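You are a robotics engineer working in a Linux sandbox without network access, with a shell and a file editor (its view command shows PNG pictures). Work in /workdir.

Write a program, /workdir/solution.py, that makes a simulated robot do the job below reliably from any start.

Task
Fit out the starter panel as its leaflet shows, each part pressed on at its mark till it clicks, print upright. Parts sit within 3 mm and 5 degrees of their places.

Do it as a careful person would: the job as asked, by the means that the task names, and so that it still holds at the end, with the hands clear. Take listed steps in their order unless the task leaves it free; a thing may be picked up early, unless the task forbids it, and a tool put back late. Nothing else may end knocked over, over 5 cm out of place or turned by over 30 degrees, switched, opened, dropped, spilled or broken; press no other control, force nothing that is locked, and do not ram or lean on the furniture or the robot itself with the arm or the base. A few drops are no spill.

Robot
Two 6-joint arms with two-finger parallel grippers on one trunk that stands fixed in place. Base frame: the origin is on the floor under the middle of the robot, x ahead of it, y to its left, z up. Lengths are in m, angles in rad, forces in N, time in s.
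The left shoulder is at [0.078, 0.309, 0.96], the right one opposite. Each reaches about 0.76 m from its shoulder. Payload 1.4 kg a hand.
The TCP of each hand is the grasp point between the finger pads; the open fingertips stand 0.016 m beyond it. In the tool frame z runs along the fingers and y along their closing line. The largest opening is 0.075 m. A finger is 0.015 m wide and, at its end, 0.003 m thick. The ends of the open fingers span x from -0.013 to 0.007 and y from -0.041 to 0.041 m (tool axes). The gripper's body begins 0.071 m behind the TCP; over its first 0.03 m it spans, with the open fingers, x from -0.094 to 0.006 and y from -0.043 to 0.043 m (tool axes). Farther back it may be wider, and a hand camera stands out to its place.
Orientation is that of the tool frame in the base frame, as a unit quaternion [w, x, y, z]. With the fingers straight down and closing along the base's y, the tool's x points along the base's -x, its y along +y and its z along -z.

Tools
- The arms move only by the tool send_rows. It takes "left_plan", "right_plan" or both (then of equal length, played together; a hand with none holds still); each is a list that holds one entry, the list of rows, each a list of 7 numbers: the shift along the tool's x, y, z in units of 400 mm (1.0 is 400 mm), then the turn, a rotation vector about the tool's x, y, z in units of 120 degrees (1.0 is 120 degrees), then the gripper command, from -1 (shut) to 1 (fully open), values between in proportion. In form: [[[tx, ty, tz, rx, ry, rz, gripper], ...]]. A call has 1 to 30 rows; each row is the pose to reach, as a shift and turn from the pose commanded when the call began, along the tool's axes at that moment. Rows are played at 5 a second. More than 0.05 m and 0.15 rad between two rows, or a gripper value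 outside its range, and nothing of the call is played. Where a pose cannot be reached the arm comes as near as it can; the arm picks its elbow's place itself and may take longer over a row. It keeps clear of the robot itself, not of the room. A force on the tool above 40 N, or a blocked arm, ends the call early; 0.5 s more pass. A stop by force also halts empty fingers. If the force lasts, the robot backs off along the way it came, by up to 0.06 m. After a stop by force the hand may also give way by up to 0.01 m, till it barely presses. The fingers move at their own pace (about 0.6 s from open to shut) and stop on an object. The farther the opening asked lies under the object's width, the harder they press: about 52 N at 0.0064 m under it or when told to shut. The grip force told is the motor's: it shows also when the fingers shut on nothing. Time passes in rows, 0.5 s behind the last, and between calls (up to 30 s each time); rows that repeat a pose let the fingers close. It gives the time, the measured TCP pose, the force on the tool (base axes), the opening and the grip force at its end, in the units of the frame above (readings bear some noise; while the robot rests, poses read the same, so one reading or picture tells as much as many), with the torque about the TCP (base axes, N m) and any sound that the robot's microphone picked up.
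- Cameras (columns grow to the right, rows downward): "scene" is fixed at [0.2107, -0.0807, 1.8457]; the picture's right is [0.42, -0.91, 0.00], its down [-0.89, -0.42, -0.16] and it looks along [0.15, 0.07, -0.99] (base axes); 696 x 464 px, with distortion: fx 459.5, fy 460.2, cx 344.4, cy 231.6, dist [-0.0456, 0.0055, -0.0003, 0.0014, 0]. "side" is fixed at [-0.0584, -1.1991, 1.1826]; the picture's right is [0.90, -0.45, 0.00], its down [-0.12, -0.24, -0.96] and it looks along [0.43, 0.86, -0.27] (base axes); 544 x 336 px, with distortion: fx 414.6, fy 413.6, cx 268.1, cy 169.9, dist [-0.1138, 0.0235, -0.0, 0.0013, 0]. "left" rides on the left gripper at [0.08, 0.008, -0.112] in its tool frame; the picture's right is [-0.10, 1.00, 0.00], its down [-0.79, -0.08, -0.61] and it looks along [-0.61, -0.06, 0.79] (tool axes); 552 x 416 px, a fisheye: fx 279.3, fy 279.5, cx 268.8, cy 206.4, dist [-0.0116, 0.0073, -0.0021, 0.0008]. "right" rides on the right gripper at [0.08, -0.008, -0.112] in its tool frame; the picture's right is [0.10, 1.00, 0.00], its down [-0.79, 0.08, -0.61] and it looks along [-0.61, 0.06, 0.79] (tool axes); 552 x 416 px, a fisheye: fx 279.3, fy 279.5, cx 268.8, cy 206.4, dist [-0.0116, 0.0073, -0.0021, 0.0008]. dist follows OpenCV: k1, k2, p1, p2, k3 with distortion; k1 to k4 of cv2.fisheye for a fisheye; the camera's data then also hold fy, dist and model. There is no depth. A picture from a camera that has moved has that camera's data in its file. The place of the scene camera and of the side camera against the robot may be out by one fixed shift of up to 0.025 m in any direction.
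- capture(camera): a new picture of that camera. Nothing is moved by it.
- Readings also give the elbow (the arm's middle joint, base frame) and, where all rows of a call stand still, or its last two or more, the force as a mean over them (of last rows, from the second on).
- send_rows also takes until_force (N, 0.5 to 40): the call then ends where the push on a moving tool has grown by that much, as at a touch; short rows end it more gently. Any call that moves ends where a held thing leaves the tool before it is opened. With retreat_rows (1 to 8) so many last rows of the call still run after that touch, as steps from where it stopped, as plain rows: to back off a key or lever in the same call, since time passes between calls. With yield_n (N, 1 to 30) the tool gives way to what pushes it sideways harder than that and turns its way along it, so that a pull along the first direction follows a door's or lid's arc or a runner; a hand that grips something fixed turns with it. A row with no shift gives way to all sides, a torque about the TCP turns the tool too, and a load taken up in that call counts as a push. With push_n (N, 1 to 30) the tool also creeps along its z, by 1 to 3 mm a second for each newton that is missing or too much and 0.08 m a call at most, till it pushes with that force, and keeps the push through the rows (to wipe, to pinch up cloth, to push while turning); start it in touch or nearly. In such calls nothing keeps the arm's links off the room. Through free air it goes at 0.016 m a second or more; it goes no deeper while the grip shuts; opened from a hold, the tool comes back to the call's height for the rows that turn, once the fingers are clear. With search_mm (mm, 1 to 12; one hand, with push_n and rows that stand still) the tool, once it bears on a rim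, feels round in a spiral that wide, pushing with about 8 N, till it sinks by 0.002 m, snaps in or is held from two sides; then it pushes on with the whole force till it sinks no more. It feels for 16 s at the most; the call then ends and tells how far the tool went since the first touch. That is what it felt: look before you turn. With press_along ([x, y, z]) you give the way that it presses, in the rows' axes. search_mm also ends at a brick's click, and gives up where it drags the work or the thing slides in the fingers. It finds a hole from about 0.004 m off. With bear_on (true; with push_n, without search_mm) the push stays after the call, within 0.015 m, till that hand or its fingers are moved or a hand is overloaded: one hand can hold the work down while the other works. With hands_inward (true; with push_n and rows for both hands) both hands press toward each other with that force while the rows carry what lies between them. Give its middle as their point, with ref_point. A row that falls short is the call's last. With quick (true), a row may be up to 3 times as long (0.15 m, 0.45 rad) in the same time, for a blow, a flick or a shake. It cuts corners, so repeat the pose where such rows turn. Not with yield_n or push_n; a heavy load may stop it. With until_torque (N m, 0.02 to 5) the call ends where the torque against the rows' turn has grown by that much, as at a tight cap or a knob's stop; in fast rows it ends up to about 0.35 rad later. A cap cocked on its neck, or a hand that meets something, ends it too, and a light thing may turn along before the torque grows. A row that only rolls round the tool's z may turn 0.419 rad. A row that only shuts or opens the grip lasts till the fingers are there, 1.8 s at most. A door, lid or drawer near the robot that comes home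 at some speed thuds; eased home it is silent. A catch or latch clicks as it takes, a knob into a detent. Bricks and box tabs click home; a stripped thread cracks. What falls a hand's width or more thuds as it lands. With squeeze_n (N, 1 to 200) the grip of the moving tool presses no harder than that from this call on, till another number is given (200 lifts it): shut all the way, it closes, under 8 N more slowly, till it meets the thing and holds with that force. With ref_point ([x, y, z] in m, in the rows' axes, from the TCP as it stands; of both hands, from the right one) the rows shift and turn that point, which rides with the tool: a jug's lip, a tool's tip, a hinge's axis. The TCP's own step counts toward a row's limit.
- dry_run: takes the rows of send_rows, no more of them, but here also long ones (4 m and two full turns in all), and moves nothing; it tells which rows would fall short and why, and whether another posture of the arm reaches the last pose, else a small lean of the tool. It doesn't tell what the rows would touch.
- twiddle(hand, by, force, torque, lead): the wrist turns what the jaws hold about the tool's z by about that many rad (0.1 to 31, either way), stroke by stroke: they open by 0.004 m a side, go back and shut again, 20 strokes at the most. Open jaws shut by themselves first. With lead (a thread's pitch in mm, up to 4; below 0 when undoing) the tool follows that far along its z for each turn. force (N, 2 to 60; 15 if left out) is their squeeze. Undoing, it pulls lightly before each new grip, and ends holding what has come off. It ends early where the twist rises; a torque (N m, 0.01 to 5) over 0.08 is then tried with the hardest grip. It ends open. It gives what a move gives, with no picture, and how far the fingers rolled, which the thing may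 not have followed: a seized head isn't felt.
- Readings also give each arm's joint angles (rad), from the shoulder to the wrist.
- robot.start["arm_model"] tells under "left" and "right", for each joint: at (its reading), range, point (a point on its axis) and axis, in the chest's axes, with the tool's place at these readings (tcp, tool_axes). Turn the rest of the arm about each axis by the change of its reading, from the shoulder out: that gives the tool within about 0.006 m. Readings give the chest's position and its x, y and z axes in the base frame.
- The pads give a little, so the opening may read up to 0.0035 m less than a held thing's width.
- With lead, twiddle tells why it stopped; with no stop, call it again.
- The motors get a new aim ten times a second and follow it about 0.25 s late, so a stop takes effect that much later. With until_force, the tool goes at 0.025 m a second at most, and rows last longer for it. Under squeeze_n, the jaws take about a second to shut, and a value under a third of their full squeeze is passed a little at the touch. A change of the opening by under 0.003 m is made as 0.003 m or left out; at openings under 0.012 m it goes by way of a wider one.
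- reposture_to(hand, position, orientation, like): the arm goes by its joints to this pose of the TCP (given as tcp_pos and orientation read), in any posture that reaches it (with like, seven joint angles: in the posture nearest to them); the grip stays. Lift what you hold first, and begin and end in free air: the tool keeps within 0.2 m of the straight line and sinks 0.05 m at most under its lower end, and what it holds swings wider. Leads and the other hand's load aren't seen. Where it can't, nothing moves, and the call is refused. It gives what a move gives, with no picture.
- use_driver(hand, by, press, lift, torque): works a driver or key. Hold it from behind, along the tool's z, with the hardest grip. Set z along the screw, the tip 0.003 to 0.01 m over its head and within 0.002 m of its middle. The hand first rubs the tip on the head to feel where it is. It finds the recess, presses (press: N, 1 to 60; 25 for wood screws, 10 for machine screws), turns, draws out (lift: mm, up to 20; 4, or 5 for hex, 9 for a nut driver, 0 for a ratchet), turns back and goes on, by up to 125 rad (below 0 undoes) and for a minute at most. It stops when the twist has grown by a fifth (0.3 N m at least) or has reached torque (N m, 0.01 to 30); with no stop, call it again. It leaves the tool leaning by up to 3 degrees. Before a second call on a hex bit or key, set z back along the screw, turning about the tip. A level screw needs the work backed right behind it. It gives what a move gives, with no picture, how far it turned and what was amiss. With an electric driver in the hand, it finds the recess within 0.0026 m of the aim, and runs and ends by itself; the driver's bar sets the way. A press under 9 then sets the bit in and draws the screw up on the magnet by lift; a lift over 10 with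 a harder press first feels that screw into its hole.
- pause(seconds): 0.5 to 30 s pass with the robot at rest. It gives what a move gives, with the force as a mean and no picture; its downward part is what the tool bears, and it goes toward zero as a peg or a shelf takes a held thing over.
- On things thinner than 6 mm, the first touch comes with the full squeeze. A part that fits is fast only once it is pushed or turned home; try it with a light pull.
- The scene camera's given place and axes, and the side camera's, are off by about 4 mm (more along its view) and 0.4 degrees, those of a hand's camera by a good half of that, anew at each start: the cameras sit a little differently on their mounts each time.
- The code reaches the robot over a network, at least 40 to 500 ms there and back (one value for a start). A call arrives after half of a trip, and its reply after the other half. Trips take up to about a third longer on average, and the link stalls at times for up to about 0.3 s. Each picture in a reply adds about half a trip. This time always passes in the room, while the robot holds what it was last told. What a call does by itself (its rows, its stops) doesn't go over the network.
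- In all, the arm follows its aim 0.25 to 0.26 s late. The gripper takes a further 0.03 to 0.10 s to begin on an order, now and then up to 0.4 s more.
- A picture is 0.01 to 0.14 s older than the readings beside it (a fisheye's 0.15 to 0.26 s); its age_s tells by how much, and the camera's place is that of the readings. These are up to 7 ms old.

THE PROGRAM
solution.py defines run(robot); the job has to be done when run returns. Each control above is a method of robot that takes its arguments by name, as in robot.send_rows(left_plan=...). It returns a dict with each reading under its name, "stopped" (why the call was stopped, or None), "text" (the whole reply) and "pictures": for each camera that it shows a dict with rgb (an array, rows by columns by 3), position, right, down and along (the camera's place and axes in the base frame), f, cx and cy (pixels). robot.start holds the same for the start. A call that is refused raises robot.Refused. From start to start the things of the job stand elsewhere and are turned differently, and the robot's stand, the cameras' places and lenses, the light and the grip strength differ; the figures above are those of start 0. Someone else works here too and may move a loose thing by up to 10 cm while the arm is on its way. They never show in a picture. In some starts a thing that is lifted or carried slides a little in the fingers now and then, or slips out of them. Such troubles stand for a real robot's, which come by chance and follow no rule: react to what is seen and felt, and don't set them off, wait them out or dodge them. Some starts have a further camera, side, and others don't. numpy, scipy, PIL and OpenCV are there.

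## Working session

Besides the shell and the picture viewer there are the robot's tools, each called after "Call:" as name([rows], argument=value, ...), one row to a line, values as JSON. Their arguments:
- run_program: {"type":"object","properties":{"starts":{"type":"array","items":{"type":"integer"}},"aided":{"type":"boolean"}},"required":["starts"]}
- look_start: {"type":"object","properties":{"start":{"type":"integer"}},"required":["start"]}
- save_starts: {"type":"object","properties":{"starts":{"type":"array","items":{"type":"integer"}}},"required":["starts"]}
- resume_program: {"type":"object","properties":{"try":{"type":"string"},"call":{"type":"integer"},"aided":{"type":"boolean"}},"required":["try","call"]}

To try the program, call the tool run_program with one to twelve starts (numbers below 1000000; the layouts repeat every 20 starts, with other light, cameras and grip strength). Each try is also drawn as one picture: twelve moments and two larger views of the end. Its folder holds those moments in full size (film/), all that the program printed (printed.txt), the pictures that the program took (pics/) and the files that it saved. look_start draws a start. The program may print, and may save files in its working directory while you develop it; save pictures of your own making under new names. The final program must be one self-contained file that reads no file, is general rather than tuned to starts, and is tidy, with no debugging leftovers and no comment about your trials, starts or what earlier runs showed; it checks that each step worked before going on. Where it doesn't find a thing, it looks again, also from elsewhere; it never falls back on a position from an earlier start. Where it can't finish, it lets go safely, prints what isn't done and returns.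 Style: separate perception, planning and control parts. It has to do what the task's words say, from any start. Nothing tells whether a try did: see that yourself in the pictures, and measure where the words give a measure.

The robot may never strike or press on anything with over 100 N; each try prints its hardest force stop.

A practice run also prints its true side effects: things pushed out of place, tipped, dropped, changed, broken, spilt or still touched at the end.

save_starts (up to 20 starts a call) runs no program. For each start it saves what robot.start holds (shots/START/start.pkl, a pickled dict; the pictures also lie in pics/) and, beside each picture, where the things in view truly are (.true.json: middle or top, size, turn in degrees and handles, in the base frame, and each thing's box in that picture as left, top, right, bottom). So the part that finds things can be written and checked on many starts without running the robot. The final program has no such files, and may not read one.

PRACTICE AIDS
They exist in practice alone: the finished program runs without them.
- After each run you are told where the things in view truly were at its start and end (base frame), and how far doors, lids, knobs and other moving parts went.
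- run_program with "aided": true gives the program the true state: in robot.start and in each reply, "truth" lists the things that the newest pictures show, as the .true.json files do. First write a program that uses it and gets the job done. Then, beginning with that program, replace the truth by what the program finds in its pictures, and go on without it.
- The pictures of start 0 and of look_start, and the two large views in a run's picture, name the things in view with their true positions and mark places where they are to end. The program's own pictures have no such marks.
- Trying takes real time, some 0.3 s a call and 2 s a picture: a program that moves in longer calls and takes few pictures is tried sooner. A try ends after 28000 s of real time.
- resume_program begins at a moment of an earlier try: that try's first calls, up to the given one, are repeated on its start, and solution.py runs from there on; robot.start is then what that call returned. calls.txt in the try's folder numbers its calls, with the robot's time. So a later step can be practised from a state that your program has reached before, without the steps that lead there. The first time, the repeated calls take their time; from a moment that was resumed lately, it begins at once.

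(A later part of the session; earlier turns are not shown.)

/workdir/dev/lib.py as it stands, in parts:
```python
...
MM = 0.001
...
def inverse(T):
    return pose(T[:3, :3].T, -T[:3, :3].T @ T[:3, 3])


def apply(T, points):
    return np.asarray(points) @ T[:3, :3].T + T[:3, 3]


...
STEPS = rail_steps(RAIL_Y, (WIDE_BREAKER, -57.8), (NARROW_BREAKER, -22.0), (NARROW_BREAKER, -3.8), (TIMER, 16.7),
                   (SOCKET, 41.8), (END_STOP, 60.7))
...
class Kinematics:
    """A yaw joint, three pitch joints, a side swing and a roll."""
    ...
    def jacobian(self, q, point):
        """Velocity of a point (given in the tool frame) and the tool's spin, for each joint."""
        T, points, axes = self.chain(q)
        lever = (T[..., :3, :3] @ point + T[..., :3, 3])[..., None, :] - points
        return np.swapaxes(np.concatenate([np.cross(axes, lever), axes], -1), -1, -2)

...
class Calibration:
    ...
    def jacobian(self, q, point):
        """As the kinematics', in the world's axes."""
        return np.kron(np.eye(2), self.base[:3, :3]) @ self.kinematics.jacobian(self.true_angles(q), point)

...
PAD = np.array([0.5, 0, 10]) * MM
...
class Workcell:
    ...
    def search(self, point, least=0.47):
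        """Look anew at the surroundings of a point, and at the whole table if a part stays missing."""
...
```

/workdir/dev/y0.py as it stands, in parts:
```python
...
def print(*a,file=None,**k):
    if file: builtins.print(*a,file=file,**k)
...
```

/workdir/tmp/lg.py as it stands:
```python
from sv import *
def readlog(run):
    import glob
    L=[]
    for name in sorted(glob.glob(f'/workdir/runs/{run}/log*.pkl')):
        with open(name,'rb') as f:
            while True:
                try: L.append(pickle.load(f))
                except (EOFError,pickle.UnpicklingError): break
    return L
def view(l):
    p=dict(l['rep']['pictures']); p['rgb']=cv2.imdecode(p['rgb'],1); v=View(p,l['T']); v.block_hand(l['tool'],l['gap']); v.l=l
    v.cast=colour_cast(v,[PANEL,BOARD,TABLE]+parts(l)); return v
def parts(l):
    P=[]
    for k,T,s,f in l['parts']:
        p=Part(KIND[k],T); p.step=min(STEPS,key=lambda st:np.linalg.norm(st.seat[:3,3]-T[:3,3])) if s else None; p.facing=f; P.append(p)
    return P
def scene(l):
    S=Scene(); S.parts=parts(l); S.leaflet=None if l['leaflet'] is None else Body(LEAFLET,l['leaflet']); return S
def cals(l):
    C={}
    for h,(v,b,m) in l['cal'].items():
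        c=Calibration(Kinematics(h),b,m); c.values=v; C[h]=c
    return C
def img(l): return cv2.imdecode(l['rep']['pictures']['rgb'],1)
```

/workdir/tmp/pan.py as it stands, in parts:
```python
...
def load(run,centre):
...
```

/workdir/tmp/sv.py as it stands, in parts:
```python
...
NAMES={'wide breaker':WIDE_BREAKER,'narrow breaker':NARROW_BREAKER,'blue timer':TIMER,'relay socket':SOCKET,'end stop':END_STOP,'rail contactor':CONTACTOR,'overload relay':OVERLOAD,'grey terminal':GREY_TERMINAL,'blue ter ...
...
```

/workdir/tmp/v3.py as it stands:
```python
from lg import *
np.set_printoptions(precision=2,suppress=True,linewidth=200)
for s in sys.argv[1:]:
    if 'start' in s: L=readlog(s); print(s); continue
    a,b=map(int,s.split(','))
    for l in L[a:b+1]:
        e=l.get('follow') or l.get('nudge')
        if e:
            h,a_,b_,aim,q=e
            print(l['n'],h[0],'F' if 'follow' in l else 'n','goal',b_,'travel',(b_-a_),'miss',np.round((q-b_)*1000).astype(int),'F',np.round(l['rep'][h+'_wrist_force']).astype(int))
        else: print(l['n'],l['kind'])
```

```bash
cd /workdir/runs && sed -n 8,24p 026_start120/out.txt | sed 's/ \+/ /g' | cut -c1-200; echo; sed -n 36,52p 026_start70/out.txt | sed 's/ \+/ /g' | cut -c1-200; echo; sed -n 196,207p 026_start66/out.txt | sed 's/ \+/ /g' | cut -c1-200
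```

```text
f4.8 5.2 3.6 8.3 5.0 4.8 3.4 2.2 #92 m0.77 e1.8 at [-1.7 -0.1 0.7 1.7 -2. -3.2] 1.9
f4.8 1.7 1.5 0.3 #96 m0.76 e1.4 at [ 0.6 0.5 1.3 -1.1 4.5 -0.3] 0.9
0.8 1.1 0.7 1.0 1.2 #101 m0.76 e1.2 at [-1.2 -0.1 0.9 0.2 0.7 1.5] 1.2
1.2 1.3 1.2 0.6 #105 m0.76 e0.7 at [-1. 0. 0.8 -0.2 2.1 1.5] 1.0
 low [-1. 0.2 7.3 -5.4 1.5 1.7]
TRIAL (0.005, 1) [-3.7 1.1 10.4 -0.7 16.1 5.3] [-7.3 1.1 7.2 2.5 23.4 11.3] 0
f5.1 #112 m0.77 e0.5 load ['0.73', '0.73', '0.73'] [-0.2 0. 0.2 2.7 4.7 1.2]
f4.0 4.8 4.8 1.9 #116 m0.77 e0.6 at [-0.6 0. 1.4 -0.2 -3.7 -5.7] 1.6
f4.0 1.6 1.5 1.7 1.5 #121 m0.76 e0.8 at [-0.9 2.3 3.3 18.7 5.3 2.4] 1.2
1.3 1.2 1.0 0.6 #125 m0.77 e0.5 at [-0.2 0.5 0.7 8.8 4.3 1.4] 0.4
 low [-0.4 0.2 6.5 3.1 2.7 1.5]
TRIAL (0.016, 1) [-2.4 0.1 8.7 2.3 12.8 4.2] [-4.9 -1.2 1.8 -0.3 18.2 10. ] 0
f21.4 #132 m0.42 e3.2 load ['0.75', '0.75', '0.75'] [-0.1 0. 0.1 1.8 2.6 0.5]
f11.5 11.3 11.3 11.2 11.2 SETBACK something is in the way of the right hand
f38.5 #140 m0.72 e30.2 load ['0.73', '0.74', '0.74'] [ 0. 0. 0. 0.7 -0.7 0. ]
f3.3 f7.8 8.1 8.3 8.5 8.4 f0.6 #153 m0.14 e0.0 SETBACK the panel isn't where it was
f0.6 f1.4 RELOCATE [-138. -36.4 0. 0. 0. 68.1] 5.721958498152797e-14

f2.2 2.3 2.1 1.7 gap 49.1 of 49.8
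f2.2 #174 m0.67 e0.8 load ['0.81', '0.81', '0.81'] [-0.2 0.2 -0.2 5.8 1.2 -6.8]
 then True 4.5 [ 38.1 -72. 0.4] z [-0.1 -0. -1. ]
f1.1 #176 m0.84 e1.9 load ['0.71', '0.71', '0.73'] [-0.2 0.1 -0.1 5.5 6.7 0.5]
f0.6 0.8 #178 m0.84 e0.5 at [ 1.9 1. -0.2 1.5 -4.5 -9.7] 2.2
f2.1 2.2 0.9 0.6 #182 m0.84 e0.7 at [ 0.5 0.6 -0.1 -4.5 5.6 -18.6] 1.0
0.8 1.8 1.2 0.9 0.5 #187 m0.85 e1.1 at [ 0.6 0.9 0. -0.7 1.6 -12.1] 1.1
1.0 0.9 0.9 0.4 #191 m0.84 e0.5 at [ -0.3 0.2 0. -2.1 1.9 -12.9] 0.5
 low [ 0.6 0.3 7. -9.6 -0. -14.6]
TRIAL (0.016, 1) [ 1. 0.5 7.1 -9.4 -0.3 -15.7] [ 1. -0.2 4. -10.8 -4.6 -12.2] 0
f21.6 #198 m0.82 e2.6 load ['0.81', '0.81', '0.81'] [-0. -0. -0.1 -2.5 3.4 0.1]
f13.0 13.2 13.3 13.3 13.3 SETBACK something is in the way of the right hand
f11.6 #206 m0.87 e1.0 load ['0.68', '0.68', '0.68'] [ 0. -0. 0.1 -2.4 1.6 1.7]
f0.5 f0.5 0.5 #209 m0.69 e0.9 at [-0.1 -0.4 -0.3 2.1 0.5 -4.2] 0.5
f2.0 #215 m0.76 e0.2 confirm grey terminal 0.74 moved 0.7 1.2
STEP 10 grey terminal right press cost 8.6 at [225.4 -49.7 13.1] up [ 0. -0. 1.] z [ 0. 0.1 -1. ] pad [ 0. 0. 31.3] y [0. 1. 0.] # 215 cpu 58 min 10
f1.1 #217 m0.76 e0.6 confirm grey terminal 0.74 moved 0.2 0.2

f3.0 3.0 1.0 gap 45.7 of 45.9
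f2.0 #600 m0.72 e1.2 load ['0.84', '0.84', '0.84'] [-0.4 0.1 -0.1 -7. -4.2 -3.9]
 then True 8.8 [-61.8 -72. 0.4] z [-0.6 0. -0.8]
f5.3 #603 m0.74 e1.2 load ['0.84', '0.84', '0.84'] [ 0. -0. -0.1 2.1 4.7 0.6]
f1.5 1.9 #605 m0.72 e1.5 at [-0.1 2. -1. 5.8 1.8 -4.5] 2.3
f4.8 4.4 1.1 0.9 2.4 0.9 0.6 0.7 #613 m0.72 e0.9 at [ 0.4 -0.9 -1. -6.2 7.2 -2. ] 0.7
 low [ 0.4 -0.5 6.1 -7.5 5.2 -1.9]
TRIAL (0.01, 0) [ 0.8 -0.1 7.2 -6. 5.3 -2.5] [ -1.1 -1.6 2.8 -11.2 7.1 2. ] 0
f21.5 #620 m0.67 e2.8 load ['0.82', '0.82', '0.82'] [ 0.1 -0. 0.1 1.1 -18.3 2.6]
f13.7 13.8 13.7 13.8 13.7 SETBACK something is in the way of the right hand
f49.5 f2.4 RELOCATE [102.8 113.1 0. 0. 0. 10.5] 2.7755575615628914e-14
 RELOCATE [102.8 113.1 0. 0. 0. 10.5] 16.854785735835417
```

```bash
cd /workdir/runs && f() { sed -n "$2" 026_start$1/out.txt | sed 's/ \+/ /g' | cut -c1-170; echo; }; f 83 46,54p; f 83 104,111p; f 83 258,266p; f 70 168,175p; f 70 184,192p; f 66 88,94p;  f 67 133,138p; f 85 216,221p
```

```text
 then True 9.3 [60.7 72. 0.4] z [-0.6 0. -0.8]
f2.2 #176 m0.63 e0.6 load ['0.81', '0.82', '0.88'] [ 0.4 -0. -0.3 -0.4 8.2 -1.1]
f1.5 1.6 #178 m0.64 e2.4 at [ -0.3 2.6 -0.5 -2.4 -3. -10.4] 2.7
f1.2 1.3 0.6 #181 m0.65 e1.8 at [-0.1 0. 0.9 4.1 3.5 15.4] 0.6
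 low [ 1. -0.9 4.9 -4.5 -2.6 15.9]
 !! 185 {} stopped in row 11 (right hand): the force on the tool passed its limit at 40 N (the readings are from after the stop); the commanded pose is now the measured o
 SETBACK the right arm fell short: stopped in row 11 (right hand): the force on the tool passed its limit at 40 N (the readings are from after the stop); the commanded po
f0.3 #189 m0.64 e1.5 load ['0.85', '0.86', '0.75'] [ 0.1 0. -0.4 0.9 8.5 -1.1]
f1.5 f1.4 1.6 #193 m0.81 e0.8 at [-0.3 2.3 0.4 8.8 5. -3.6] 2.4

 then True 8.9 [ 74.6 -72. 0.4] z [-0.6 0. -0.8]
f2.0 #311 m0.59 e1.5 load ['0.68', '0.69', '0.70'] [ 0.5 -0.1 -0.4 -0.3 5.7 -1.5]
f2.1 2.3 #313 m0.64 e1.5 at [ 0. 1.3 0.2 -2.3 -1.7 -7.2] 1.3
f1.6 1.1 0.5 #316 m0.64 e0.5 at [-0. 0.8 1.2 -0.9 0.5 6.7] 0.6
 low [ 2.2 -0.8 4.4 -12.5 -10.1 6.6]
 !! 320 {} stopped in row 11 (right hand): the force on the tool passed its limit at 40 N (the readings are from after the stop); the commanded pose is now the measured o
 SETBACK the right arm fell short: stopped in row 11 (right hand): the force on the tool passed its limit at 40 N (the readings are from after the stop); the commanded po
f0.5 #324 m0.60 e2.8 load ['0.75', '0.75', '0.80'] [ 0.2 -0.2 -0.3 1. 4.7 -1.8]

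f2.6 1.0 1.0 0.6 0.3 #711 m0.76 e0.3 at [-0.4 -0.8 -0.5 -5.7 2.1 5.4] 0.7
 low [ -0.2 -0.8 5.9 -11.1 1.9 5.5]
TRIAL (0.005, 0) [ 0.3 -0.3 7. -9.9 0.5 5.1] [ 1. -0.1 3. -11.6 -1.9 4.6] 0
f19.2 #718 m0.77 e2.5 load ['0.81', '0.81', '0.81'] [-0. -0. 0. 0.4 -1.2 4.9]
f11.9 12.2 12.4 11.8 11.8 SETBACK something is in the way of the left hand
 !! 725 {'heard': 'pop'} None
f2.2 #726 m0.74 e0.5 load ['0.77', '0.77', '0.77'] [ 0.1 0. -0.1 -0.4 -0.5 -4.4]
f4.0 f2.2 2.3 #731 m0.95 e2.0 at [ 2. 2.8 1.2 1.2 -3.6 -3.6] 3.7
4.4 0.7 #733 m0.94 e0.3 at [ -0.4 -1.4 -0.5 -13.5 -12. -1.3] 1.7

 low [ 0.6 -1.2 4.1 -13.1 -9.2 -3.1]
TRIAL (0.016, 0) [ 0.6 -0.2 4.3 -9.7 -10.1 -3. ] [ 0.4 0. -0.9 -12.8 -10.1 -3.1] 0
 !! 541 {'heard': 'snap'} None
f21.5 #542 m0.78 e11.3 load ['0.75', '0.75', '0.75'] [ 0.1 -0.1 0.1 -2.6 -3.7 1.7]
 !! 543 {'heard': 'pop'} None
f11.1 11.9 0.5 #545 m0.54 e6.8 at [ 3.1 0.1 1.3 -12. 17. 7.8] 3.5
f0.4 0.3 #547 m0.52 e5.3 at [ 0.5 1. -0.3 3.1 0.6 -0.7] 1.2
0.9 0.8 0.6 #550 m0.53 e4.9 at [ 0.2 1. -0.3 7.1 -0.3 10.2] 1.2

TRIAL (0.01, 1) [ 1.8 0.5 3.9 -1.2 -6.6 -0.4] [ 1.5 1.1 -1.3 -1.1 -6.1 -0.7] 0
 !! 573 {'heard': 'snap'} None
f19.8 #574 m0.56 e7.3 load ['0.80', '0.79', '0.79'] [ 0. -0. 0. -3.6 0.4 3.4]
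 !! 575 {'heard': 'pop'} None
f6.7 7.3 1.6 #577 m0.75 e11.9 at [-10.1 -0.1 7.2 -17.8 -1.2 7. ] 12.4
f1.6 1.5 1.2 0.5 #581 m0.56 e5.8 at [12.7 0.3 -1. 3. -3.1 2.7] 12.6
f1.2 1.0 0.2 #584 m0.80 e10.3 at [-11.4 0.5 -0.2 2.3 -2.5 -10.4] 11.5
f1.5 0.7 0.6 #587 m0.56 e6.1 at [11.7 -0.5 -1.1 -2.7 0.4 -4.6] 11.6
 SETBACK the grey terminal can't be lined up with its seat

f4.5 #306 m0.56 e1.6 confirm green terminal 0.78 moved 1.3 1.0
f2.8 2.8 #308 m0.46 e0.7 confirm green terminal 0.76 moved 0.7 0.2
f2.0 2.0 1.7 gap 49.1 of 49.8
 !! 312 {} stopped in row 6 (right hand): the held thing left the tool; the commanded pose is now the measured one
 SETBACK the right arm fell short: stopped in row 6 (right hand): the held thing left the tool; the commanded pose is now the measured one
f1.5 SEARCH [216.9 -11.1 131.1] ['green terminal']
f1.7 #317 m0.85 e2.0f3.5 #319 m0.80 e0.7f1.4 #321 m0.79 e0.6f2.5 #323 m0.86 e0.6f2.9 #325 m0.87 e0.7 confirm grey terminal 0.83 moved 0.3 0.4

f0.6 0.6 gap 44.4 of 44.6
f1.2 #475 m0.96 e1.2 load ['0.85', '0.86', '0.86'] [-0.4 -0.2 0.1 2.7 2.6 3.4]
 then True 2.4 [-22. 72. 0.4] z [ 0.3 -0. -1. ]
 !! 476 {} stopped in row 6 (left hand): the held thing left the tool; the commanded pose is now the measured one
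 SETBACK the left arm fell short: stopped in row 6 (left hand): the held thing left the tool; the commanded pose is now the measured one
f0.4 SEARCH [-237.3 93.8 194.6] ['narrow breaker']

f3.4 #644 m0.93 e2.1 confirm narrow breaker 0.85 moved 0.7 0.3
f1.5 1.5 #646 m0.97 e0.8 confirm narrow breaker 0.83 moved 0.3 0.2
f2.8 2.9 1.4 gap 44.6 of 44.6
 !! 650 {} stopped in row 7 (left hand): the held thing left the tool; the commanded pose is now the measured one
 SETBACK the left arm fell short: stopped in row 7 (left hand): the held thing left the tool; the commanded pose is now the measured one
f1.7 SEARCH [-328.5 66.8 165.7] ['narrow breaker']
```

```bash
cd /workdir/tmp && cat > v9.py <<'E'
from lg import *
pre=sys.argv[1]; f='cache_tr_%s.pkl'%pre
if not os.path.exists(f):
    T=[]
    for r in sorted(os.listdir('../runs')):
        if r[:3]!=pre: continue
        L=readlog(r)
        for l in L:
            if 'trial' in l:
                t=l['trial']; t['run']=r; k=STEPS[t['step']].kind; P=[]
                for n in (t['n0'],t['n1']):
                    tcp=np.array(L[n]['rep'][t['hand']+'_tcp_pos']); tr=[x for x in L[n]['rep'].get('truth',[]) if NAMES.get(x['name']) is k]
                    P.append(min((np.array(x['centre']) for x in tr),key=lambda c:np.linalg.norm((c-tcp)[:2])) if tr else np.full(3,np.nan))
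                d=(P[1]-P[0])*1000; t['true']=np.array([-d[1],d[0],d[2]]); T.append(t)
    pickle.dump(T,open(f,'wb'))
T=pickle.load(open(f,'rb'))
for name,sel in (('R lean',lambda t:t['hand']=='right' and t['tool'][0,2]<-.27),('R up',lambda t:t['hand']=='right' and t['tool'][0,2]>=-.27),('L',lambda t:t['hand']=='left')):
    print(name)
    for v in sorted({t['v'] for t in T}):
        S=[t for t in T if sel(t) and t['v']==v]
        if not S: continue
        D=np.array([(t['m1']-t['m0'])[:3] for t in S])*1000; ok=[t['click']>0 or (np.abs(t['m1'][:2]).max()<2.3*MM) for t in S]
        print(' ',v,len(S),'ok',sum(ok),'dx',np.round(np.sort(D[:,0]),1),'dy %.1f+-%.1f'%(D[:,1].mean(),D[:,1].std()))
E
python v9.py 026
```

```text
R lean
  (0, 0) 17 ok 15 dx [-2.2 -1.7 -1.6 -1.  -0.9 -0.8 -0.7 -0.7 -0.5 -0.2 -0.1  0.   0.1  0.3  0.7  1.5  4.1] dy -0.3+-0.9
  (0.005, 0) 19 ok 17 dx [-2.1 -2.  -1.8 -1.8 -1.1 -1.  -0.8 -0.7 -0.6 -0.6 -0.5 -0.1 -0.   0.1  1.   1.1  1.2  1.5  2.7] dy -0.3+-0.9
  (0.005, 1) 23 ok 14 dx [-3.7 -3.6 -3.1 -3.  -2.9 -2.6 -2.4 -2.4 -2.  -2.  -1.8 -1.6 -1.6 -1.5 -1.4 -0.9 -0.7 -0.7 -0.7 -0.5 -0.5 -0.   1.1] dy -0.3+-1.0
  (0.01, 0) 24 ok 20 dx [-3.7 -1.9 -1.9 -1.9 -1.7 -1.7 -1.5 -1.4 -1.2 -1.2 -1.  -1.  -1.  -0.9 -0.6 -0.4 -0.2 -0.1 -0.1 -0.1 -0.   0.4  0.5  1.3] dy -0.6+-0.9
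  (0.01, 1) 15 ok 12 dx [-4.2 -2.6 -2.5 -2.1 -1.9 -1.9 -1.6 -1.6 -1.6 -1.5 -1.4 -1.4 -0.9 -0.5 -0.4] dy -0.5+-1.0
  (0.016, 0) 23 ok 20 dx [-3.2 -2.8 -2.6 -2.1 -2.  -1.8 -1.6 -1.2 -1.2 -1.1 -1.  -0.9 -0.9 -0.7 -0.5 -0.4 -0.3 -0.1 -0.1 -0.   0.4  0.8  0.8] dy -0.2+-1.0
  (0.016, 1) 22 ok 19 dx [-4.2 -3.9 -3.2 -2.8 -2.5 -2.3 -2.2 -2.2 -2.1 -2.  -1.8 -1.7 -1.6 -1.5 -1.5 -1.4 -1.3 -1.2 -1.1 -0.9 -0.7 -0.2] dy -0.2+-0.9
R up
  (0, 0) 5 ok 5 dx [-2.2  0.3  0.4  0.4  0.6] dy -0.5+-0.6
  (0.005, 0) 6 ok 5 dx [-1.5 -1.4 -0.9  0.1  0.3  0.4] dy -0.5+-0.6
  (0.005, 1) 7 ok 7 dx [-3.2 -2.7 -2.  -1.1 -0.8 -0.5  0. ] dy -0.5+-0.6
  (0.01, 0) 6 ok 6 dx [-2.2 -0.5 -0.  -0.   0.7  0.8] dy -0.7+-0.6
  (0.01, 1) 10 ok 9 dx [-2.5 -2.3 -1.7 -1.2 -0.4 -0.3 -0.2 -0.2  0.1  0.2] dy -0.5+-0.7
  (0.016, 0) 5 ok 5 dx [-2.4 -0.5 -0.3 -0.2  0.6] dy -0.6+-0.7
  (0.016, 1) 10 ok 10 dx [-2.1 -1.4 -1.2 -1.2 -0.8 -0.7 -0.2 -0.1 -0.   0.5] dy -0.7+-0.5
L
  (0, 0) 12 ok 11 dx [-2.5 -0.6 -0.3 -0.3  0.   0.1  0.2  0.5  0.5  1.3  1.5  2.1] dy -0.0+-0.6
  (0.005, 0) 12 ok 10 dx [-3.2 -1.  -0.3  0.2  0.4  0.6  0.6  0.6  0.8  1.2  1.3  1.3] dy -0.1+-0.7
  (0.005, 1) 9 ok 4 dx [0.6 1.1 1.4 1.5 1.7 2.1 2.3 2.3 2.7] dy 0.2+-0.6
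  (0.01, 0) 11 ok 11 dx [-3.6 -0.6 -0.4 -0.2  0.1  0.3  0.3  0.5  0.8  1.   1.2] dy -0.0+-0.8
  (0.01, 1) 13 ok 7 dx [0.3 1.  1.  1.2 1.3 1.3 2.  2.  2.  2.1 2.2 2.2 2.7] dy -0.3+-0.9
  (0.016, 0) 12 ok 11 dx [-0.5 -0.4 -0.4 -0.2 -0.1  0.   0.2  0.7  0.9  1.1  1.3  2.5] dy -0.3+-0.6
  (0.016, 1) 13 ok 3 dx [-0.3  0.4  0.9  1.1  1.1  1.4  1.6  1.7  1.7  2.   2.1  2.6  2.8] dy -0.0+-1.0
```

```bash
cd /workdir/tmp && cat > w1.py <<'E'
import re,glob,numpy as np,pickle,sys
np.set_printoptions(precision=1,suppress=True,linewidth=200)
vec=lambda s:np.array(s.split(),float)
A=[]
for f in sorted(glob.glob('../runs/%s_*/out.txt'%sys.argv[1])):
    cur=None;k=0
    for line in open(f):
        m=re.search(r'STEP (\d+) .* (left|right) (press|down)',line)
        if m: step,hand=int(m.group(1)),m.group(2)[0]; k=0
        m=re.search(r'then True.* z \[(.*)\]',line)
        if m: z=vec(m.group(1))
        m=re.search(r'goal \[(.*)\] leeway (\S+)',line)
        if m: goal,lee=vec(m.group(1)),float(m.group(2))
        m=re.search(r'   at \[(.*)\] ([\d.]+)',line)
        if m: at=vec(m.group(1))
        m=re.search(r'   low \[(.*)\]',line)
        if m: cur=dict(run=f[8:-8],step=step,hand=hand,z=z,goal=goal,lee=lee,at=at,low=vec(m.group(1)),F=[],ok=False,k=k); A.append(cur); k+=1
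        m=re.search(r'   F\d+ \[(.*)\]',line)
        if m and cur: cur['F'].append(vec(m.group(1)))
        if 'click at' in line and cur: cur['ok']=True
pickle.dump(A,open('att2.pkl','wb'))
if len(sys.argv)>2:
  S=[a for a in A if a['hand']=='r' and a['z'][0]<-.25 and a['step']<14 and a['k']==0 and a['F']]
  for a in sorted(S,key=lambda a:a['F'][0][0]):
    print(a['run'][9:],a['step'],a['z'][0],'g%.1f l%.1f'%(a['goal'][0],a['lee']),'at',a['at'][[0,1,5]],'low',a['low'][:3],'st',a['F'][0][:3],'>',a['F'][1][:3] if len(a['F'])>1 else '','ok' if a['ok'] else 'NO')
E
python w1.py '02[25]' 1 | sed 's/ \+/ /g; s/\[ /[/g'
```

```text
66 4 -0.6 g-0.3 l0.8 at [0.6 -0.6 -0.9] low [0.2 -0.6 4.4] st [-0.3 0.4 6.2] > [4.3 1.2 -0.9] NO
70 11 -0.5 g0.3 l0.5 at [0.3 -0.4 -3. ] low [0. -0.5 6.6] st [-0.3 0.1 6.8] > [-0.6 1.1 5.2] ok
64 5 -0.5 g0.3 l0.1 at [-0.4 0.6 -1.8] low [1.2 -0.6 4.5] st [-0.2 0.4 5.6] > [0.5 2. 3.2] ok
64 12 -0.5 g-0.3 l0.3 at [-0. 0.3 10.2] low [0.4 -0. 5.5] st [-0.1 0.3 6. ] > [0.4 0.1 2.6] ok
120 7 -0.4 g-0.3 l0.4 at [0.1 0.7 2.4] low [2.1 -0.6 4.2] st [0. 0.4 5.3] > [-1.5 1.3 3.3] ok
66 4 -0.6 g-0.3 l0.8 at [-0.6 0.1 4.4] low [-0. -1.1 4. ] st [0.2 0.3 4.3] > [1. 0.2 -1. ] NO
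76 1 -0.9 g-0.3 l0.3 at [-0. -0.4 -5.1] low [-0.2 0. 7.9] st [0.3 0.2 9.5] > [4.6 1.5 1.4] NO
62 3 -0.3 g-0.3 l0.2 at [-0.6 0.3 -3. ] low [0.4 -0.1 5.3] st [0.4 0.4 6. ] > [-0.2 0.8 2.6] ok
72 5 -0.4 g0.3 l0.1 at [0. -0.1 1.3] low [0.5 -0.3 7.2] st [0.5 0.4 7.7] > [5.1 0.5 1.2] NO
76 12 -0.4 g-0.3 l0.8 at [-0.2 -0.8 7.1] low [-0.8 1.5 5.5] st [0.5 0.5 5.5] > [-0.3 1.1 2.1] ok
83 5 -0.4 g0.3 l0.2 at [0.3 -0. 14.2] low [1.9 -1.1 3.7] st [0.5 0.5 4.6] > [-0.2 0.7 -0.9] ok
120 13 -0.7 g0.3 l0.3 at [0.1 -0.5 -0.3] low [0.1 -0.5 5.2] st [0.5 0.3 6.6] > [3.2 -0.7 -1.8] NO
72 4 -0.4 g0.3 l0.5 at [-0. 0.5 -6.1] low [1.2 -0.1 4.2] st [0.6 0.5 4.6] > [2.9 1.7 1. ] ok
120 8 -0.6 g0.3 l0.4 at [0.4 -0.5 0.4] low [0.3 -0.1 5.1] st [0.6 2.2 6.5] > [4.9 0.1 -1. ] NO
62 13 -0.3 g0.3 l0.1 at [0.5 -1.4 -3.7] low [0.5 -0.9 6. ] st [0.7 -0.1 6.7] > [1. 0.2 3.6] ok
70 0 -0.4 g-0.3 l0.2 at [0.3 0.8 -0.7] low [0.8 -0. 5.5] st [0.7 0.4 5.9] > [-0.6 0.8 4.1] ok
70 13 -0.7 g0.3 l0.5 at [0.5 1. -3.3] low [0.2 -0.2 6.8] st [0.7 0.2 7.2] > [1.4 0.1 1.6] ok
88 5 -0.3 g0.3 l0.3 at [0.4 -0.1 -0.9] low [0.8 -0.4 5.4] st [0.7 0. 6.2] > [0.9 -0.2 -0.3] ok
88 13 -0.7 g0.3 l0.2 at [0.1 0.5 -4.5] low [0.5 -0.4 6.5] st [0.7 0.2 7.3] > [1.5 -0.2 3.7] NO
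62 10 -0.4 g0.3 l0.2 at [0.2 -0.2 -0.5] low [1.1 -0.1 6.6] st [0.8 0.1 6.9] > [6.1 -0.2 0.6] NO
120 9 -0.6 g0.3 l0.2 at [-0.2 -0.4 -2.8] low [0.2 -0.8 5.6] st [0.8 -0.1 6. ] > [0.3 -0.2 2.1] ok
64 4 -0.3 g0.3 l0.5 at [0.3 0.5 -2.6] low [1.5 -0.3 3. ] st [0.9 0.5 4. ] > [0.9 0.4 0.1] ok
66 5 -0.5 g-0.3 l1.1 at [0.6 -1.2 -1.3] low [0.6 -2.5 5.1] st [0.9 0.4 5.9] > [2.8 -0.5 -1.2] NO
69 12 -0.7 g0.3 l0.8 at [0.2 1.1 -5.4] low [0.3 -0.6 5.5] st [0.9 0.2 5.9] > [0.8 0.4 2.6] ok
83 7 -0.3 g-0.3 l0.4 at [-0.4 1.1 -3.3] low [3.2 0.1 3.1] st [0.9 1.5 4.5] > [-0.3 0.7 2.3] ok
120 0 -0.5 g-0.3 l0.2 at [-0. 0.8 -0.4] low [0.3 -0.9 5.5] st [0.9 3.6 14.9] > [5.2 -0.6 0.4] NO
136 3 -0.4 g0.7 l0.1 at [0.1 -1.5 -2.7] low [-0.1 0.2 4.9] st [0.9 0.8 6. ] > [-1.6 0.7 2.3] ok
61 13 -0.7 g-0.1 l0.1 at [-0. 1.2 -3.2] low [0.5 0.3 6.1] st [1. -0.4 6.7] > [4.7 -0.5 0.7] NO
88 4 -0.3 g0.3 l0.2 at [0.3 0.1 -2.3] low [0.8 -0.4 6.1] st [1. -0.2 6.7] > [4.5 1.2 -0.8] NO
70 9 -0.3 g-0.3 l0.4 at [0.8 0.4 -6.8] low [1.6 -0. 6.3] st [1.1 0.1 6.6] > [1.4 1.1 3.7] ok
76 5 -0.4 g-0.3 l0.5 at [0.6 0.3 10.3] low [0.8 0.1 6. ] st [1.1 0.9 7.6] > [-0.6 2.3 4.3] ok
120 3 -0.3 g-0.3 l0.2 at [0.5 -0.5 0.3] low [1. 0.3 5. ] st [1.1 3.1 13.2] > [2. -3. 5.9] NO
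69 5 -0.7 g0.3 l0.1 at [-0.3 0.1 2.5] low [0.4 -0.3 5.2] st [1.2 0.7 6. ] > [1.1 0.8 -0.4] ok
70 8 -0.4 g-0.3 l0.5 at [0.9 0.2 3.7] low [1.4 -0.3 5. ] st [1.2 0. 5.2] > [1.5 1. 2.5] ok
72 13 -0.7 g-0.2 l0.1 at [0.4 0.5 -1.5] low [0.9 -0.1 5.9] st [1.2 0.5 6.1] > [1.9 1.1 3.9] NO
64 13 -0.7 g0.0 l0.1 at [0.6 0.5 -1.7] low [1.5 -0.3 5. ] st [1.3 0.3 5.9] > [5. 0.4 -1. ] NO
120 2 -0.4 g-0.3 l0.5 at [2.1 0.3 -8.4] low [2.5 -0.5 5.4] st [1.3 2.9 12.2] > [2.4 -2. 6.5] NO
61 4 -0.3 g-0.3 l0.3 at [-0.2 0.7 1.5] low [0.9 -0.9 5.6] st [1.4 0.5 5.9] > [2.8 -0.8 0.9] ok
62 12 -0.3 g0.3 l0.2 at [0.6 -0.5 -1.4] low [1.6 -0.2 6.2] st [1.4 0.3 6.7] > [0.8 0.5 4.5] ok
76 3 -0.4 g0.4 l0.1 at [0.3 0.1 -0.9] low [0.1 -0.2 5.5] st [1.4 0.8 7.4] > [2.5 1.6 0.5] NO
136 12 -0.4 g0.3 l0.2 at [0.2 0.2 -3.1] low [1.4 -0.1 6.2] st [1.4 0.5 6.9] > [-0.9 0.6 4.3] ok
62 9 -0.5 g-0.3 l0.5 at [0.7 0.3 1. ] low [1.3 -0.1 5.4] st [1.5 0.7 6.2] > [1.2 0.1 3.7] NO
136 5 -0.4 g0.3 l0.3 at [0.1 0.2 -7.1] low [0.5 0.1 6.4] st [1.5 0. 7.6] > [3.8 1.2 -0.1] NO
76 13 -0.7 g0.0 l0.1 at [0.6 -0. -2.9] low [0.9 -0.4 5.1] st [1.6 0.4 6.4] > [2.9 0.2 -0.2] NO
120 1 -0.6 g-0.2 l0.1 at [0.3 -0.2 -3.9] low [1.2 -0.4 6.3] st [1.6 2. 9.6] > [5.3 -1. 0.4] NO
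120 10 -0.6 g-0.2 l0.1 at [0.2 0.6 7.4] low [0.7 -2.3 4. ] st [1.6 0.2 4.6] > [3.5 -0.1 -2.2] NO
61 11 -0.3 g-0.0 l0.1 at [0.6 -0.3 2.7] low [1.4 -0.2 6. ] st [1.7 0.4 6.2] > [1.6 -0.6 3.4] ok
70 1 -0.3 g-0.1 l0.1 at [0.6 0.3 -2.9] low [1.3 0.1 6.9] st [1.7 -0. 6.1] > [0.7 0.9 4.1] ok
85 5 -0.4 g-0.3 l0.3 at [0.3 -0.2 4.9] low [1.1 -0.5 5.4] st [1.7 0.8 6. ] > [0.6 0.2 -1.1] ok
69 0 -0.4 g-0.3 l0.2 at [0.1 -0.1 -1.8] low [0.4 -0.5 6.4] st [1.8 1.2 6.4] > [1.5 1.6 -1. ] NO
136 2 -0.9 g0.5 l0.1 at [-0.3 -0.5 1.1] low [-0.2 0. 6.6] st [1.8 -0.1 8.1] > [3.6 0.3 0. ] NO
120 1 -0.4 g-0.2 l0.1 at [0.4 -0.7 1.3] low [1. -0.4 4.3] st [1.9 1.3 8.7] > [4.2 -0.8 -1.9] NO
76 4 -0.3 g-0.3 l0.2 at [0.3 -0.5 1.4] low [0.7 -0.7 3.4] st [2. 1.2 4.5] > [-1.1 1.9 1.1] ok
136 13 -0.3 g-0.2 l0.1 at [0.7 -0.4 -3. ] low [1.5 -0.6 5.6] st [2. 0.4 6.7] > [-0.2 1. 3.2] ok
85 4 -0.4 g0.0 l0.1 at [-0.1 -0. -3.5] low [0.3 -0.8 3.5] st [2.1 -0.1 2.9] > [4. 0.6 -0.8] NO
136 1 -0.9 g0.1 l0.1 at [1.4 0.3 8.1] low [1.8 0.1 4.9] st [2.2 0.7 5.6] > [3.1 0.7 0.4] NO
76 2 -0.6 g0.2 l0.1 at [0.9 0.7 -1.8] low [1.9 -0.1 1.6] st [2.3 0.4 2.6] > [-0.4 0.7 -0.7] ok
136 4 -0.3 g-0.3 l0.3 at [1.1 0.5 0.9] low [1.9 -0.6 2.4] st [2.3 -0.1 4.9] > [4.1 0.6 -1.2] NO
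69 13 -0.4 g0.1 l0.1 at [1.4 -0.9 -4.7] low [3.2 -1.9 4.2] st [2.7 1.5 4.9] > [6.8 -4.5 0.1] NO
120 7 -0.4 g-0.3 l0.4 at [5.5 0.9 -9.7] low [6.5 0.4 4.9] st [6.9 1. 5.8] > NO
```

```bash
cd /workdir/tmp && cat > w2.py <<'E'
from lg import *
T=pickle.load(open('cache_tr_026.pkl','rb'))
for name,sel in (('R lean',lambda t:t['hand']=='right' and t['tool'][0,2]<-.27),('R up',lambda t:t['hand']=='right' and t['tool'][0,2]>=-.27),('L',lambda t:t['hand']=='left')):
    M=np.array([t['m0'][:3] for t in T if sel(t)])*1000; print(name,np.percentile(M,[10,50,90],axis=0).T.ravel())
    S=[t for t in T if sel(t)]
    for lo,hi in ((-9,-2),(-2,-1),(-1,0),(0,1),(1,1.5),(1.5,2),(2,9)):
        print('   x0',lo,hi,' '.join('%s%.1f,%.0f%s'%('B' if t['v'][0]==0 else '',t['m1'][0]*1000,t['m1'][2]*1000,'*'*t['click']) for t in S if lo<t['m0'][0]*1000<=hi and not t['v'][1]))
A=pickle.load(open('att2.pkl','rb'))
for name,sel in (('R lean',lambda a:a['hand']=='r' and a['z'][0]<-.25),('R up',lambda a:a['hand']=='r' and a['z'][0]>=-.25),('L',lambda a:a['hand']=='l')):
    M=np.array([a['F'][0][:3] for a in A if sel(a) and a['k']==0 and a['F'] and a['step']<14]); print(name,np.percentile(M,[10,50,90],axis=0).T.ravel())
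E
python w2.py
```

```text
R lean [-1.41  0.61  1.55 -0.3   0.25  0.9   4.62  6.45  7.81]
   x0 -9 -2 -6.4,7 -4.6,4 -4.7,5 -3.0,2*
   x0 -2 -1 -2.7,3* -1.9,0* -1.4,0* 1.2,0 -1.6,0* -0.6,0
   x0 -1 0 -0.1,1 -2.3,3 B-0.3,5 -0.5,5 -0.7,-2* B-1.8,7 -2.0,6 -2.2,-1* -3.0,3 -2.5,3*
   x0 0 1 -0.0,4 0.6,2* 0.6,1 0.2,4 0.2,3 0.3,2 B-0.4,5 -1.0,3 -1.5,3 B-0.2,4 -0.2,2 -1.0,2 -1.2,3 -1.1,3 -1.0,2 -0.7,3 1.0,3 1.4,4 B1.1,4 0.7,3 0.8,3 0.4,4 B1.1,1 0.7,-0 0.0,5 0.4,5 B0.8,5 B-0.2,3 -2.8,4 1.9,1 B0.0,7 1.9,1 B4.8,1 2.0,1 B2.4,1 -0.2,2* B0.2,4 0.7,3 B0.1,3
   x0 1 1.5 -0.3,-0 0.2,2 B1.6,2 1.2,4 1.0,3 B1.0,5 B-1.0,4 -1.3,2 -0.2,3 0.3,4 0.9,4 0.4,3 0.2,3
   x0 1.5 2 -0.3,2 0.8,1 0.9,2 0.8,3 -2.2,3 0.5,-0 2.8,1
   x0 2 9 B0.8,0 0.9,1 1.5,7* 0.8,6
R up [ 0.63  1.21  1.82 -0.09  0.34  1.12  4.85  6.66  7.5 ]
   x0 -9 -2 
   x0 -2 -1 
   x0 -1 0 
   x0 0 1 0.8,4 B1.2,5 0.4,-1 B1.1,4 1.2,4 -1.4,3
   x0 1 1.5 B1.7,4 1.2,3 0.6,2 0.8,2 2.0,3 B1.6,5 1.9,3 1.2,5 1.4,4 -0.1,3 B-1.2,5
   x0 1.5 2 2.3,3 0.6,-2* 0.1,4 -0.4,4
   x0 2 9 2.8,-2
L [ 0.26  0.97  1.94 -0.72  0.02  0.88  5.83  6.65  7.45]
   x0 -9 -2 
   x0 -2 -1 B-1.1,4
   x0 -1 0 B-0.1,4 -0.4,2
   x0 0 1 2.2,2 1.6,4 B2.3,5 1.3,4 1.9,4 B0.8,4 B2.2,2 -0.1,2 1.2,3 B0.3,3 3.1,2 0.9,4 1.1,2* 0.5,2 2.2,2 1.8,1 B-1.7,-2 0.3,2 1.0,3 0.9,2 1.9,-1*
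   x0 1 1.5 2.3,4 1.1,2 0.3,4 1.6,2 1.2,2 1.7,3 0.9,2 B1.6,5 2.2,4 -2.0,-3 B3.6,2
   x0 1.5 2 2.3,2 1.9,1* B1.6,4 B1.3,3 1.0,2 1.2,2 1.2,3 -2.1,-3 1.4,2*
   x0 2 9 B2.3,3 3.1,-1* 3.3,2
R lean [ 0.29  1.1   2.01 -0.1   0.4   1.5   4.59  6.15  8.16]
R up [ 0.59  1.3   2.25 -0.3   0.3   0.8   3.8   6.15  7.41]
L [ 0.1   1.1   2.   -0.99 -0.4   0.3   5.6   6.6   7.59]
```

```bash
cd /workdir/tmp && cat > w3.py <<'E'
from lg import *
T=pickle.load(open('cache_tr_026.pkl','rb'))
for name,sel in (('R lean',lambda t:t['hand']=='right' and t['tool'][0,2]<-.27),('R up',lambda t:t['hand']=='right' and t['tool'][0,2]>=-.27),('L',lambda t:t['hand']=='left')):
    print(name)
    for v in sorted({t['v'] for t in T}):
        S=[t for t in T if sel(t) and t['v']==v and np.abs(t['true']).max()<12]
        D=np.array([(t['m1']-t['m0'])[:3] for t in S])*1000; E=np.array([t['true'] for t in S])
        print('  ',v,len(S),'read',D.mean(0),'true',E.mean(0),'sd',E.std(0))
A=pickle.load(open('att2.pkl','rb'))
for k in (14,15,16):
  for h in 'lr':
    S=[a for a in A if a['step']==k and a['hand']==h and a['F']]
    print(k,h,' '.join('%.1f,%.1f%s'%(*a['F'][0][:2],'' if a['ok'] else 'NO') for a in S))
E
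python w3.py; python v3.py 026_start83 183,186 318,321
```

```text
R lean
   (0, 0) 17 read [-0.21 -0.26 -2.64] true [ 0.88 -0.18 -2.59] sd [1.57 0.51 2.25]
   (0.005, 0) 19 read [-0.29 -0.31 -3.2 ] true [ 0.53  0.05 -3.26] sd [1.14 0.22 2.51]
   (0.005, 1) 23 read [-1.67 -0.31 -2.95] true [ 0.04  0.17 -3.04] sd [0.75 0.48 1.81]
   (0.01, 0) 24 read [-0.89 -0.57 -3.78] true [-0.08 -0.13 -3.75] sd [0.7  0.33 1.76]
   (0.01, 1) 15 read [-1.75 -0.51 -3.47] true [-0.33  0.   -3.27] sd [0.6  0.   1.57]
   (0.016, 0) 23 read [-0.98 -0.16 -4.47] true [-0.17  0.04 -4.22] sd [0.56 0.2  1.84]
   (0.016, 1) 22 read [-1.93 -0.16 -4.1 ] true [-0.5   0.18 -4.14] sd [0.72 0.39 1.91]
R up
   (0, 0) 5 read [-0.13 -0.51 -2.29] true [ 0.   0.  -2.4] sd [0.   0.   0.49]
   (0.005, 0) 6 read [-0.49 -0.46 -3.58] true [ 0.  0. -3.] sd [0.   0.   1.53]
   (0.005, 1) 6 read [-1.38 -0.37 -2.67] true [ 0.    0.17 -2.17] sd [0.   0.37 1.07]
   (0.01, 0) 6 read [-0.21 -0.71 -3.46] true [-0.33  0.   -3.5 ] sd [0.47 0.   0.5 ]
   (0.01, 1) 9 read [-0.81 -0.38 -4.01] true [-0.11  0.   -3.56] sd [0.31 0.   1.89]
   (0.016, 0) 5 read [-0.56 -0.59 -3.94] true [ 0.   0.  -3.4] sd [0.  0.  0.8]
   (0.016, 1) 10 read [-0.72 -0.71 -4.28] true [-0.2  0.  -3.7] sd [0.4  0.   1.42]
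L
   (0, 0) 12 read [ 0.21 -0.02 -3.46] true [-0.25  0.   -2.67] sd [0.6  0.   1.49]
   (0.005, 0) 12 read [ 0.19 -0.1  -4.09] true [-0.5  -0.08 -2.83] sd [0.96 0.28 1.86]
   (0.005, 1) 9 read [ 1.71  0.25 -3.74] true [ 0.    0.   -2.56] sd [0.   0.   0.68]
   (0.01, 0) 11 read [-0.05 -0.04 -4.94] true [-0.55  0.09 -3.91] sd [0.89 0.29 1.62]
   (0.01, 1) 13 read [ 1.65 -0.31 -3.94] true [ 0.    0.08 -2.77] sd [0.39 0.27 0.58]
   (0.016, 0) 12 read [ 0.42 -0.31 -4.91] true [ 0.    0.08 -3.83] sd [0.58 0.28 1.07]
   (0.016, 1) 13 read [ 1.46 -0.02 -4.64] true [ 0.08  0.15 -3.31] sd [0.27 0.53 0.82]
14 l 1.9,-0.2
14 r 0.3,0.6 2.0,0.6NO 0.6,-0.1 1.7,0.0NO 0.5,1.2 -0.2,-0.6 -0.4,1.5 0.5,1.2 0.5,0.6 0.3,0.4 1.2,1.1NO -0.7,0.2 0.1,0.3 1.5,1.3 1.0,1.5NO -0.2,3.3NO 2.7,1.5NO -0.4,0.1NO 2.9,1.9NO 1.6,-0.0 -0.4,1.2
15 l 1.5,1.2NO 3.5,-0.9 2.5,0.6 1.5,-1.3
15 r -0.4,-0.4 0.8,-0.1 0.7,0.0 -0.0,0.8 1.2,0.7NO 1.2,0.5 0.5,-0.3 1.7,-1.3NO 1.4,-0.2 1.1,0.3 1.1,-0.4 0.3,-0.8
16 l 1.5,0.4 0.4,-0.8 1.7,-0.7 1.6,-1.1 0.4,-0.5 0.7,0.5 0.5,-0.0 1.3,-0.5 3.3,3.4NO 1.5,3.1NO 1.2,-0.6 -0.3,0.4 0.6,-0.8 1.1,-0.9 1.3,-0.5
16 r 
026_start83
183 send_rows
184 send_rows
185 send_rows
186 reposture_to
318 send_rows
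319 send_rows
320 send_rows
321 reposture_to
```

```bash
cd /workdir/tmp && cat > w4.py <<'E'
from lg import *
np.set_printoptions(precision=1)
L=readlog('026_start83')
for n in (182,183,184,185,186,317,318,319,320,321):
    l=L[n]; r=l['rep']; print(n,l['kind'],r.get('right_joint angles'),r.get('right_wrist_force'))
R=[]
for run in sorted(os.listdir('../runs')):
    if run[:3] not in('026','025','022'): continue
    L=readlog(run)
    for l in L:
        if 'trial' in l:
            t=l['trial']; F=np.array(L[t['n1']]['rep'][t['hand']+'_wrist_force']); R.append((t['q'][2],t['v'][0],11,np.linalg.norm(F),F,run))
        if run[:3]!='026' and 'nudge' in l and np.any(l['tq']):
            h=l['nudge'][0]; q=l['nudge'][1]; F=np.array(l['rep'][h+'_wrist_force']); f=(l['tq']@np.linalg.inv(Kinematics(h).jacobian(q,PAD)))[2]
            if f<-8: R.append((q[2],0,-f,np.linalg.norm(F),F,run))
pickle.dump(R,open('ph.pkl','wb'))
for lo,hi in ((0,.7),(.7,.8),(.8,.9),(.9,1.1),(1.1,3)):
    print(lo,hi,'trials',{e:(len(S),round(np.median(S)),round(max(S))) for e in (0,.005,.01,.016) for S in [[r[3] for r in R if lo<r[0]<=hi and r[1]==e and r[2]==11]] if S},'real',{f:(len(S),round(np.median(S)),round(max(S))) for f in (12,18,25,31) for S in [[r[3] for r in R if lo<r[0]<=hi and r[2]!=11 and abs(r[2]-f)<3]] if S})
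E
python w4.py
```

```text
182 send_rows [0.567, 0.962, 0.0, 1.316, 0.497, 1.009, -0.841] [-5.5, -2.6, 2.6]
183 send_rows [0.565, 0.96, 0.0, 1.316, 0.489, 1.0, -0.841] [1.4, 2.7, 0.1]
184 send_rows [0.565, 0.96, 0.0, 1.314, 0.489, 1.002, -0.841] [-5.0, -2.2, -0.4]
185 send_rows [0.565, 0.974, 0.0, 1.316, 0.487, 1.012, -0.843] [-0.3, -0.5, 0.9]
186 reposture_to [0.565, 0.972, 0.0, 1.314, 0.487, 1.011, -0.843] [0.3, 0.2, 1.7]
317 send_rows [0.754, 0.583, 0.0, 2.054, 0.058, 1.103, -0.644] [-1.6, -0.9, 3.0]
318 send_rows [0.752, 0.581, 0.0, 2.054, 0.045, 1.091, -0.642] [-0.5, -0.8, -0.4]
319 send_rows [0.752, 0.581, 0.0, 2.054, 0.044, 1.093, -0.642] [0.2, 0.8, 0.3]
320 send_rows [0.752, 0.6, 0.0, 2.054, 0.035, 1.096, -0.644] [-0.3, -0.5, 2.2]
321 reposture_to [0.752, 0.6, 0.0, 2.054, 0.033, 1.096, -0.644] [-1.0, 0.1, 1.5]
0 0.7 trials {0.016: (1, 10, 10)} real {12: (11, 12, 14), 18: (9, 18, 19), 25: (6, 23, 24), 31: (4, 29, 29)}
0.7 0.8 trials {0: (2, 9, 10), 0.01: (2, 12, 12), 0.016: (1, 12, 12)} real {12: (18, 13, 20), 18: (18, 18, 20), 25: (12, 25, 26), 31: (5, 29, 30)}
0.8 0.9 trials {0: (1, 11, 11), 0.01: (1, 12, 12)} real {12: (19, 12, 15), 18: (18, 18, 19), 25: (5, 24, 25), 31: (2, 30, 31)}
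0.9 1.1 trials {0: (5, 10, 11), 0.005: (12, 10, 16), 0.01: (10, 12, 15), 0.016: (8, 13, 13)} real {12: (56, 12, 16), 18: (54, 18, 21), 25: (27, 24, 25), 31: (11, 29, 31)}
1.1 3 trials {0: (26, 11, 13), 0.005: (64, 11, 15), 0.01: (66, 12, 15), 0.016: (75, 13, 18)} real {12: (198, 11, 16), 18: (189, 17, 22), 25: (108, 23, 27), 31: (40, 29, 34)}
```

```bash
cd /workdir/tmp && cat > w5.py <<'E'
from lg import *
np.set_printoptions(precision=3)
L=readlog('026_start83')
for n in (185,320):
    m=n
    while 'held_T' not in L[m]: m-=1
    l=L[m]; c=cals(l)['right']; J=c.jacobian(l['q'],apply(inverse(l['tool']),l['held_T'][:3,3])); print(J[:3]); print(np.linalg.pinv(J[:2]*[1,0,0,1,0,0])@J[:2,1]*.008)
    for k in range(n-3,n+3):
        r=L[k]['rep']; print(k,r['clock'],r.get('heard'),[(t['centre'],t.get('tilt')) for t in r.get('truth',[]) if t['name']=='end stop' and t['centre'][2]>.75],r.get('right_finger_gap'))
E
python w5.py; sed -n '183,187p' ../runs/026_start83/calls.txt | cut -c1-600
```

```text
[[-0.411  0.118  0.199  0.138  0.146  0.001]
 [-0.34  -0.178 -0.308 -0.216  0.124 -0.058]
 [-0.005 -0.511 -0.296 -0.069 -0.059 -0.   ]]
[-0.     0.     0.     0.007  0.     0.   ]
182 407.1 None [([0.464, 0.035, 0.759], 0)] 0.047
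183 411.9 None [([0.465, 0.038, 0.76], 1)] 0.047
184 416.7 None [([0.465, 0.038, 0.76], 1)] 0.047
185 419.6 None [([0.465, 0.035, 0.753], 0)] 0.047
186 420.6 None [([0.465, 0.035, 0.753], 0)] 0.047
187 422.4 None [([0.465, 0.035, 0.753], 0)] 0.047
[[-0.269  0.148  0.299  0.174  0.121  0.   ]
 [-0.325 -0.152 -0.316 -0.185  0.148 -0.058]
 [-0.005 -0.4   -0.259 -0.084 -0.046 -0.   ]]
[-0.     0.     0.     0.007  0.     0.   ]
317 711.2 None [([0.321, 0.02, 0.758], 1), ([0.465, 0.038, 0.753], 0)] 0.047
318 716.0 None [([0.321, 0.024, 0.76], 1), ([0.465, 0.038, 0.753], 0)] 0.047
319 720.8 None [([0.321, 0.024, 0.76], 1), ([0.465, 0.038, 0.753], 0)] 0.047
320 724.0 None [([0.321, 0.022, 0.753], 0), ([0.465, 0.038, 0.753], 0)] 0.047
321 725.0 None [([0.321, 0.022, 0.753], 0), ([0.465, 0.037, 0.753], 2)] 0.047
322 726.8 None [([0.321, 0.022, 0.753], 0), ([0.465, 0.037, 0.753], 2)] 0.047
183 411.9 s send_rows
184 416.7 s send_rows
185 419.6 s send_rows
186 420.6 s reposture_to
187 422.4 s send_rows
```

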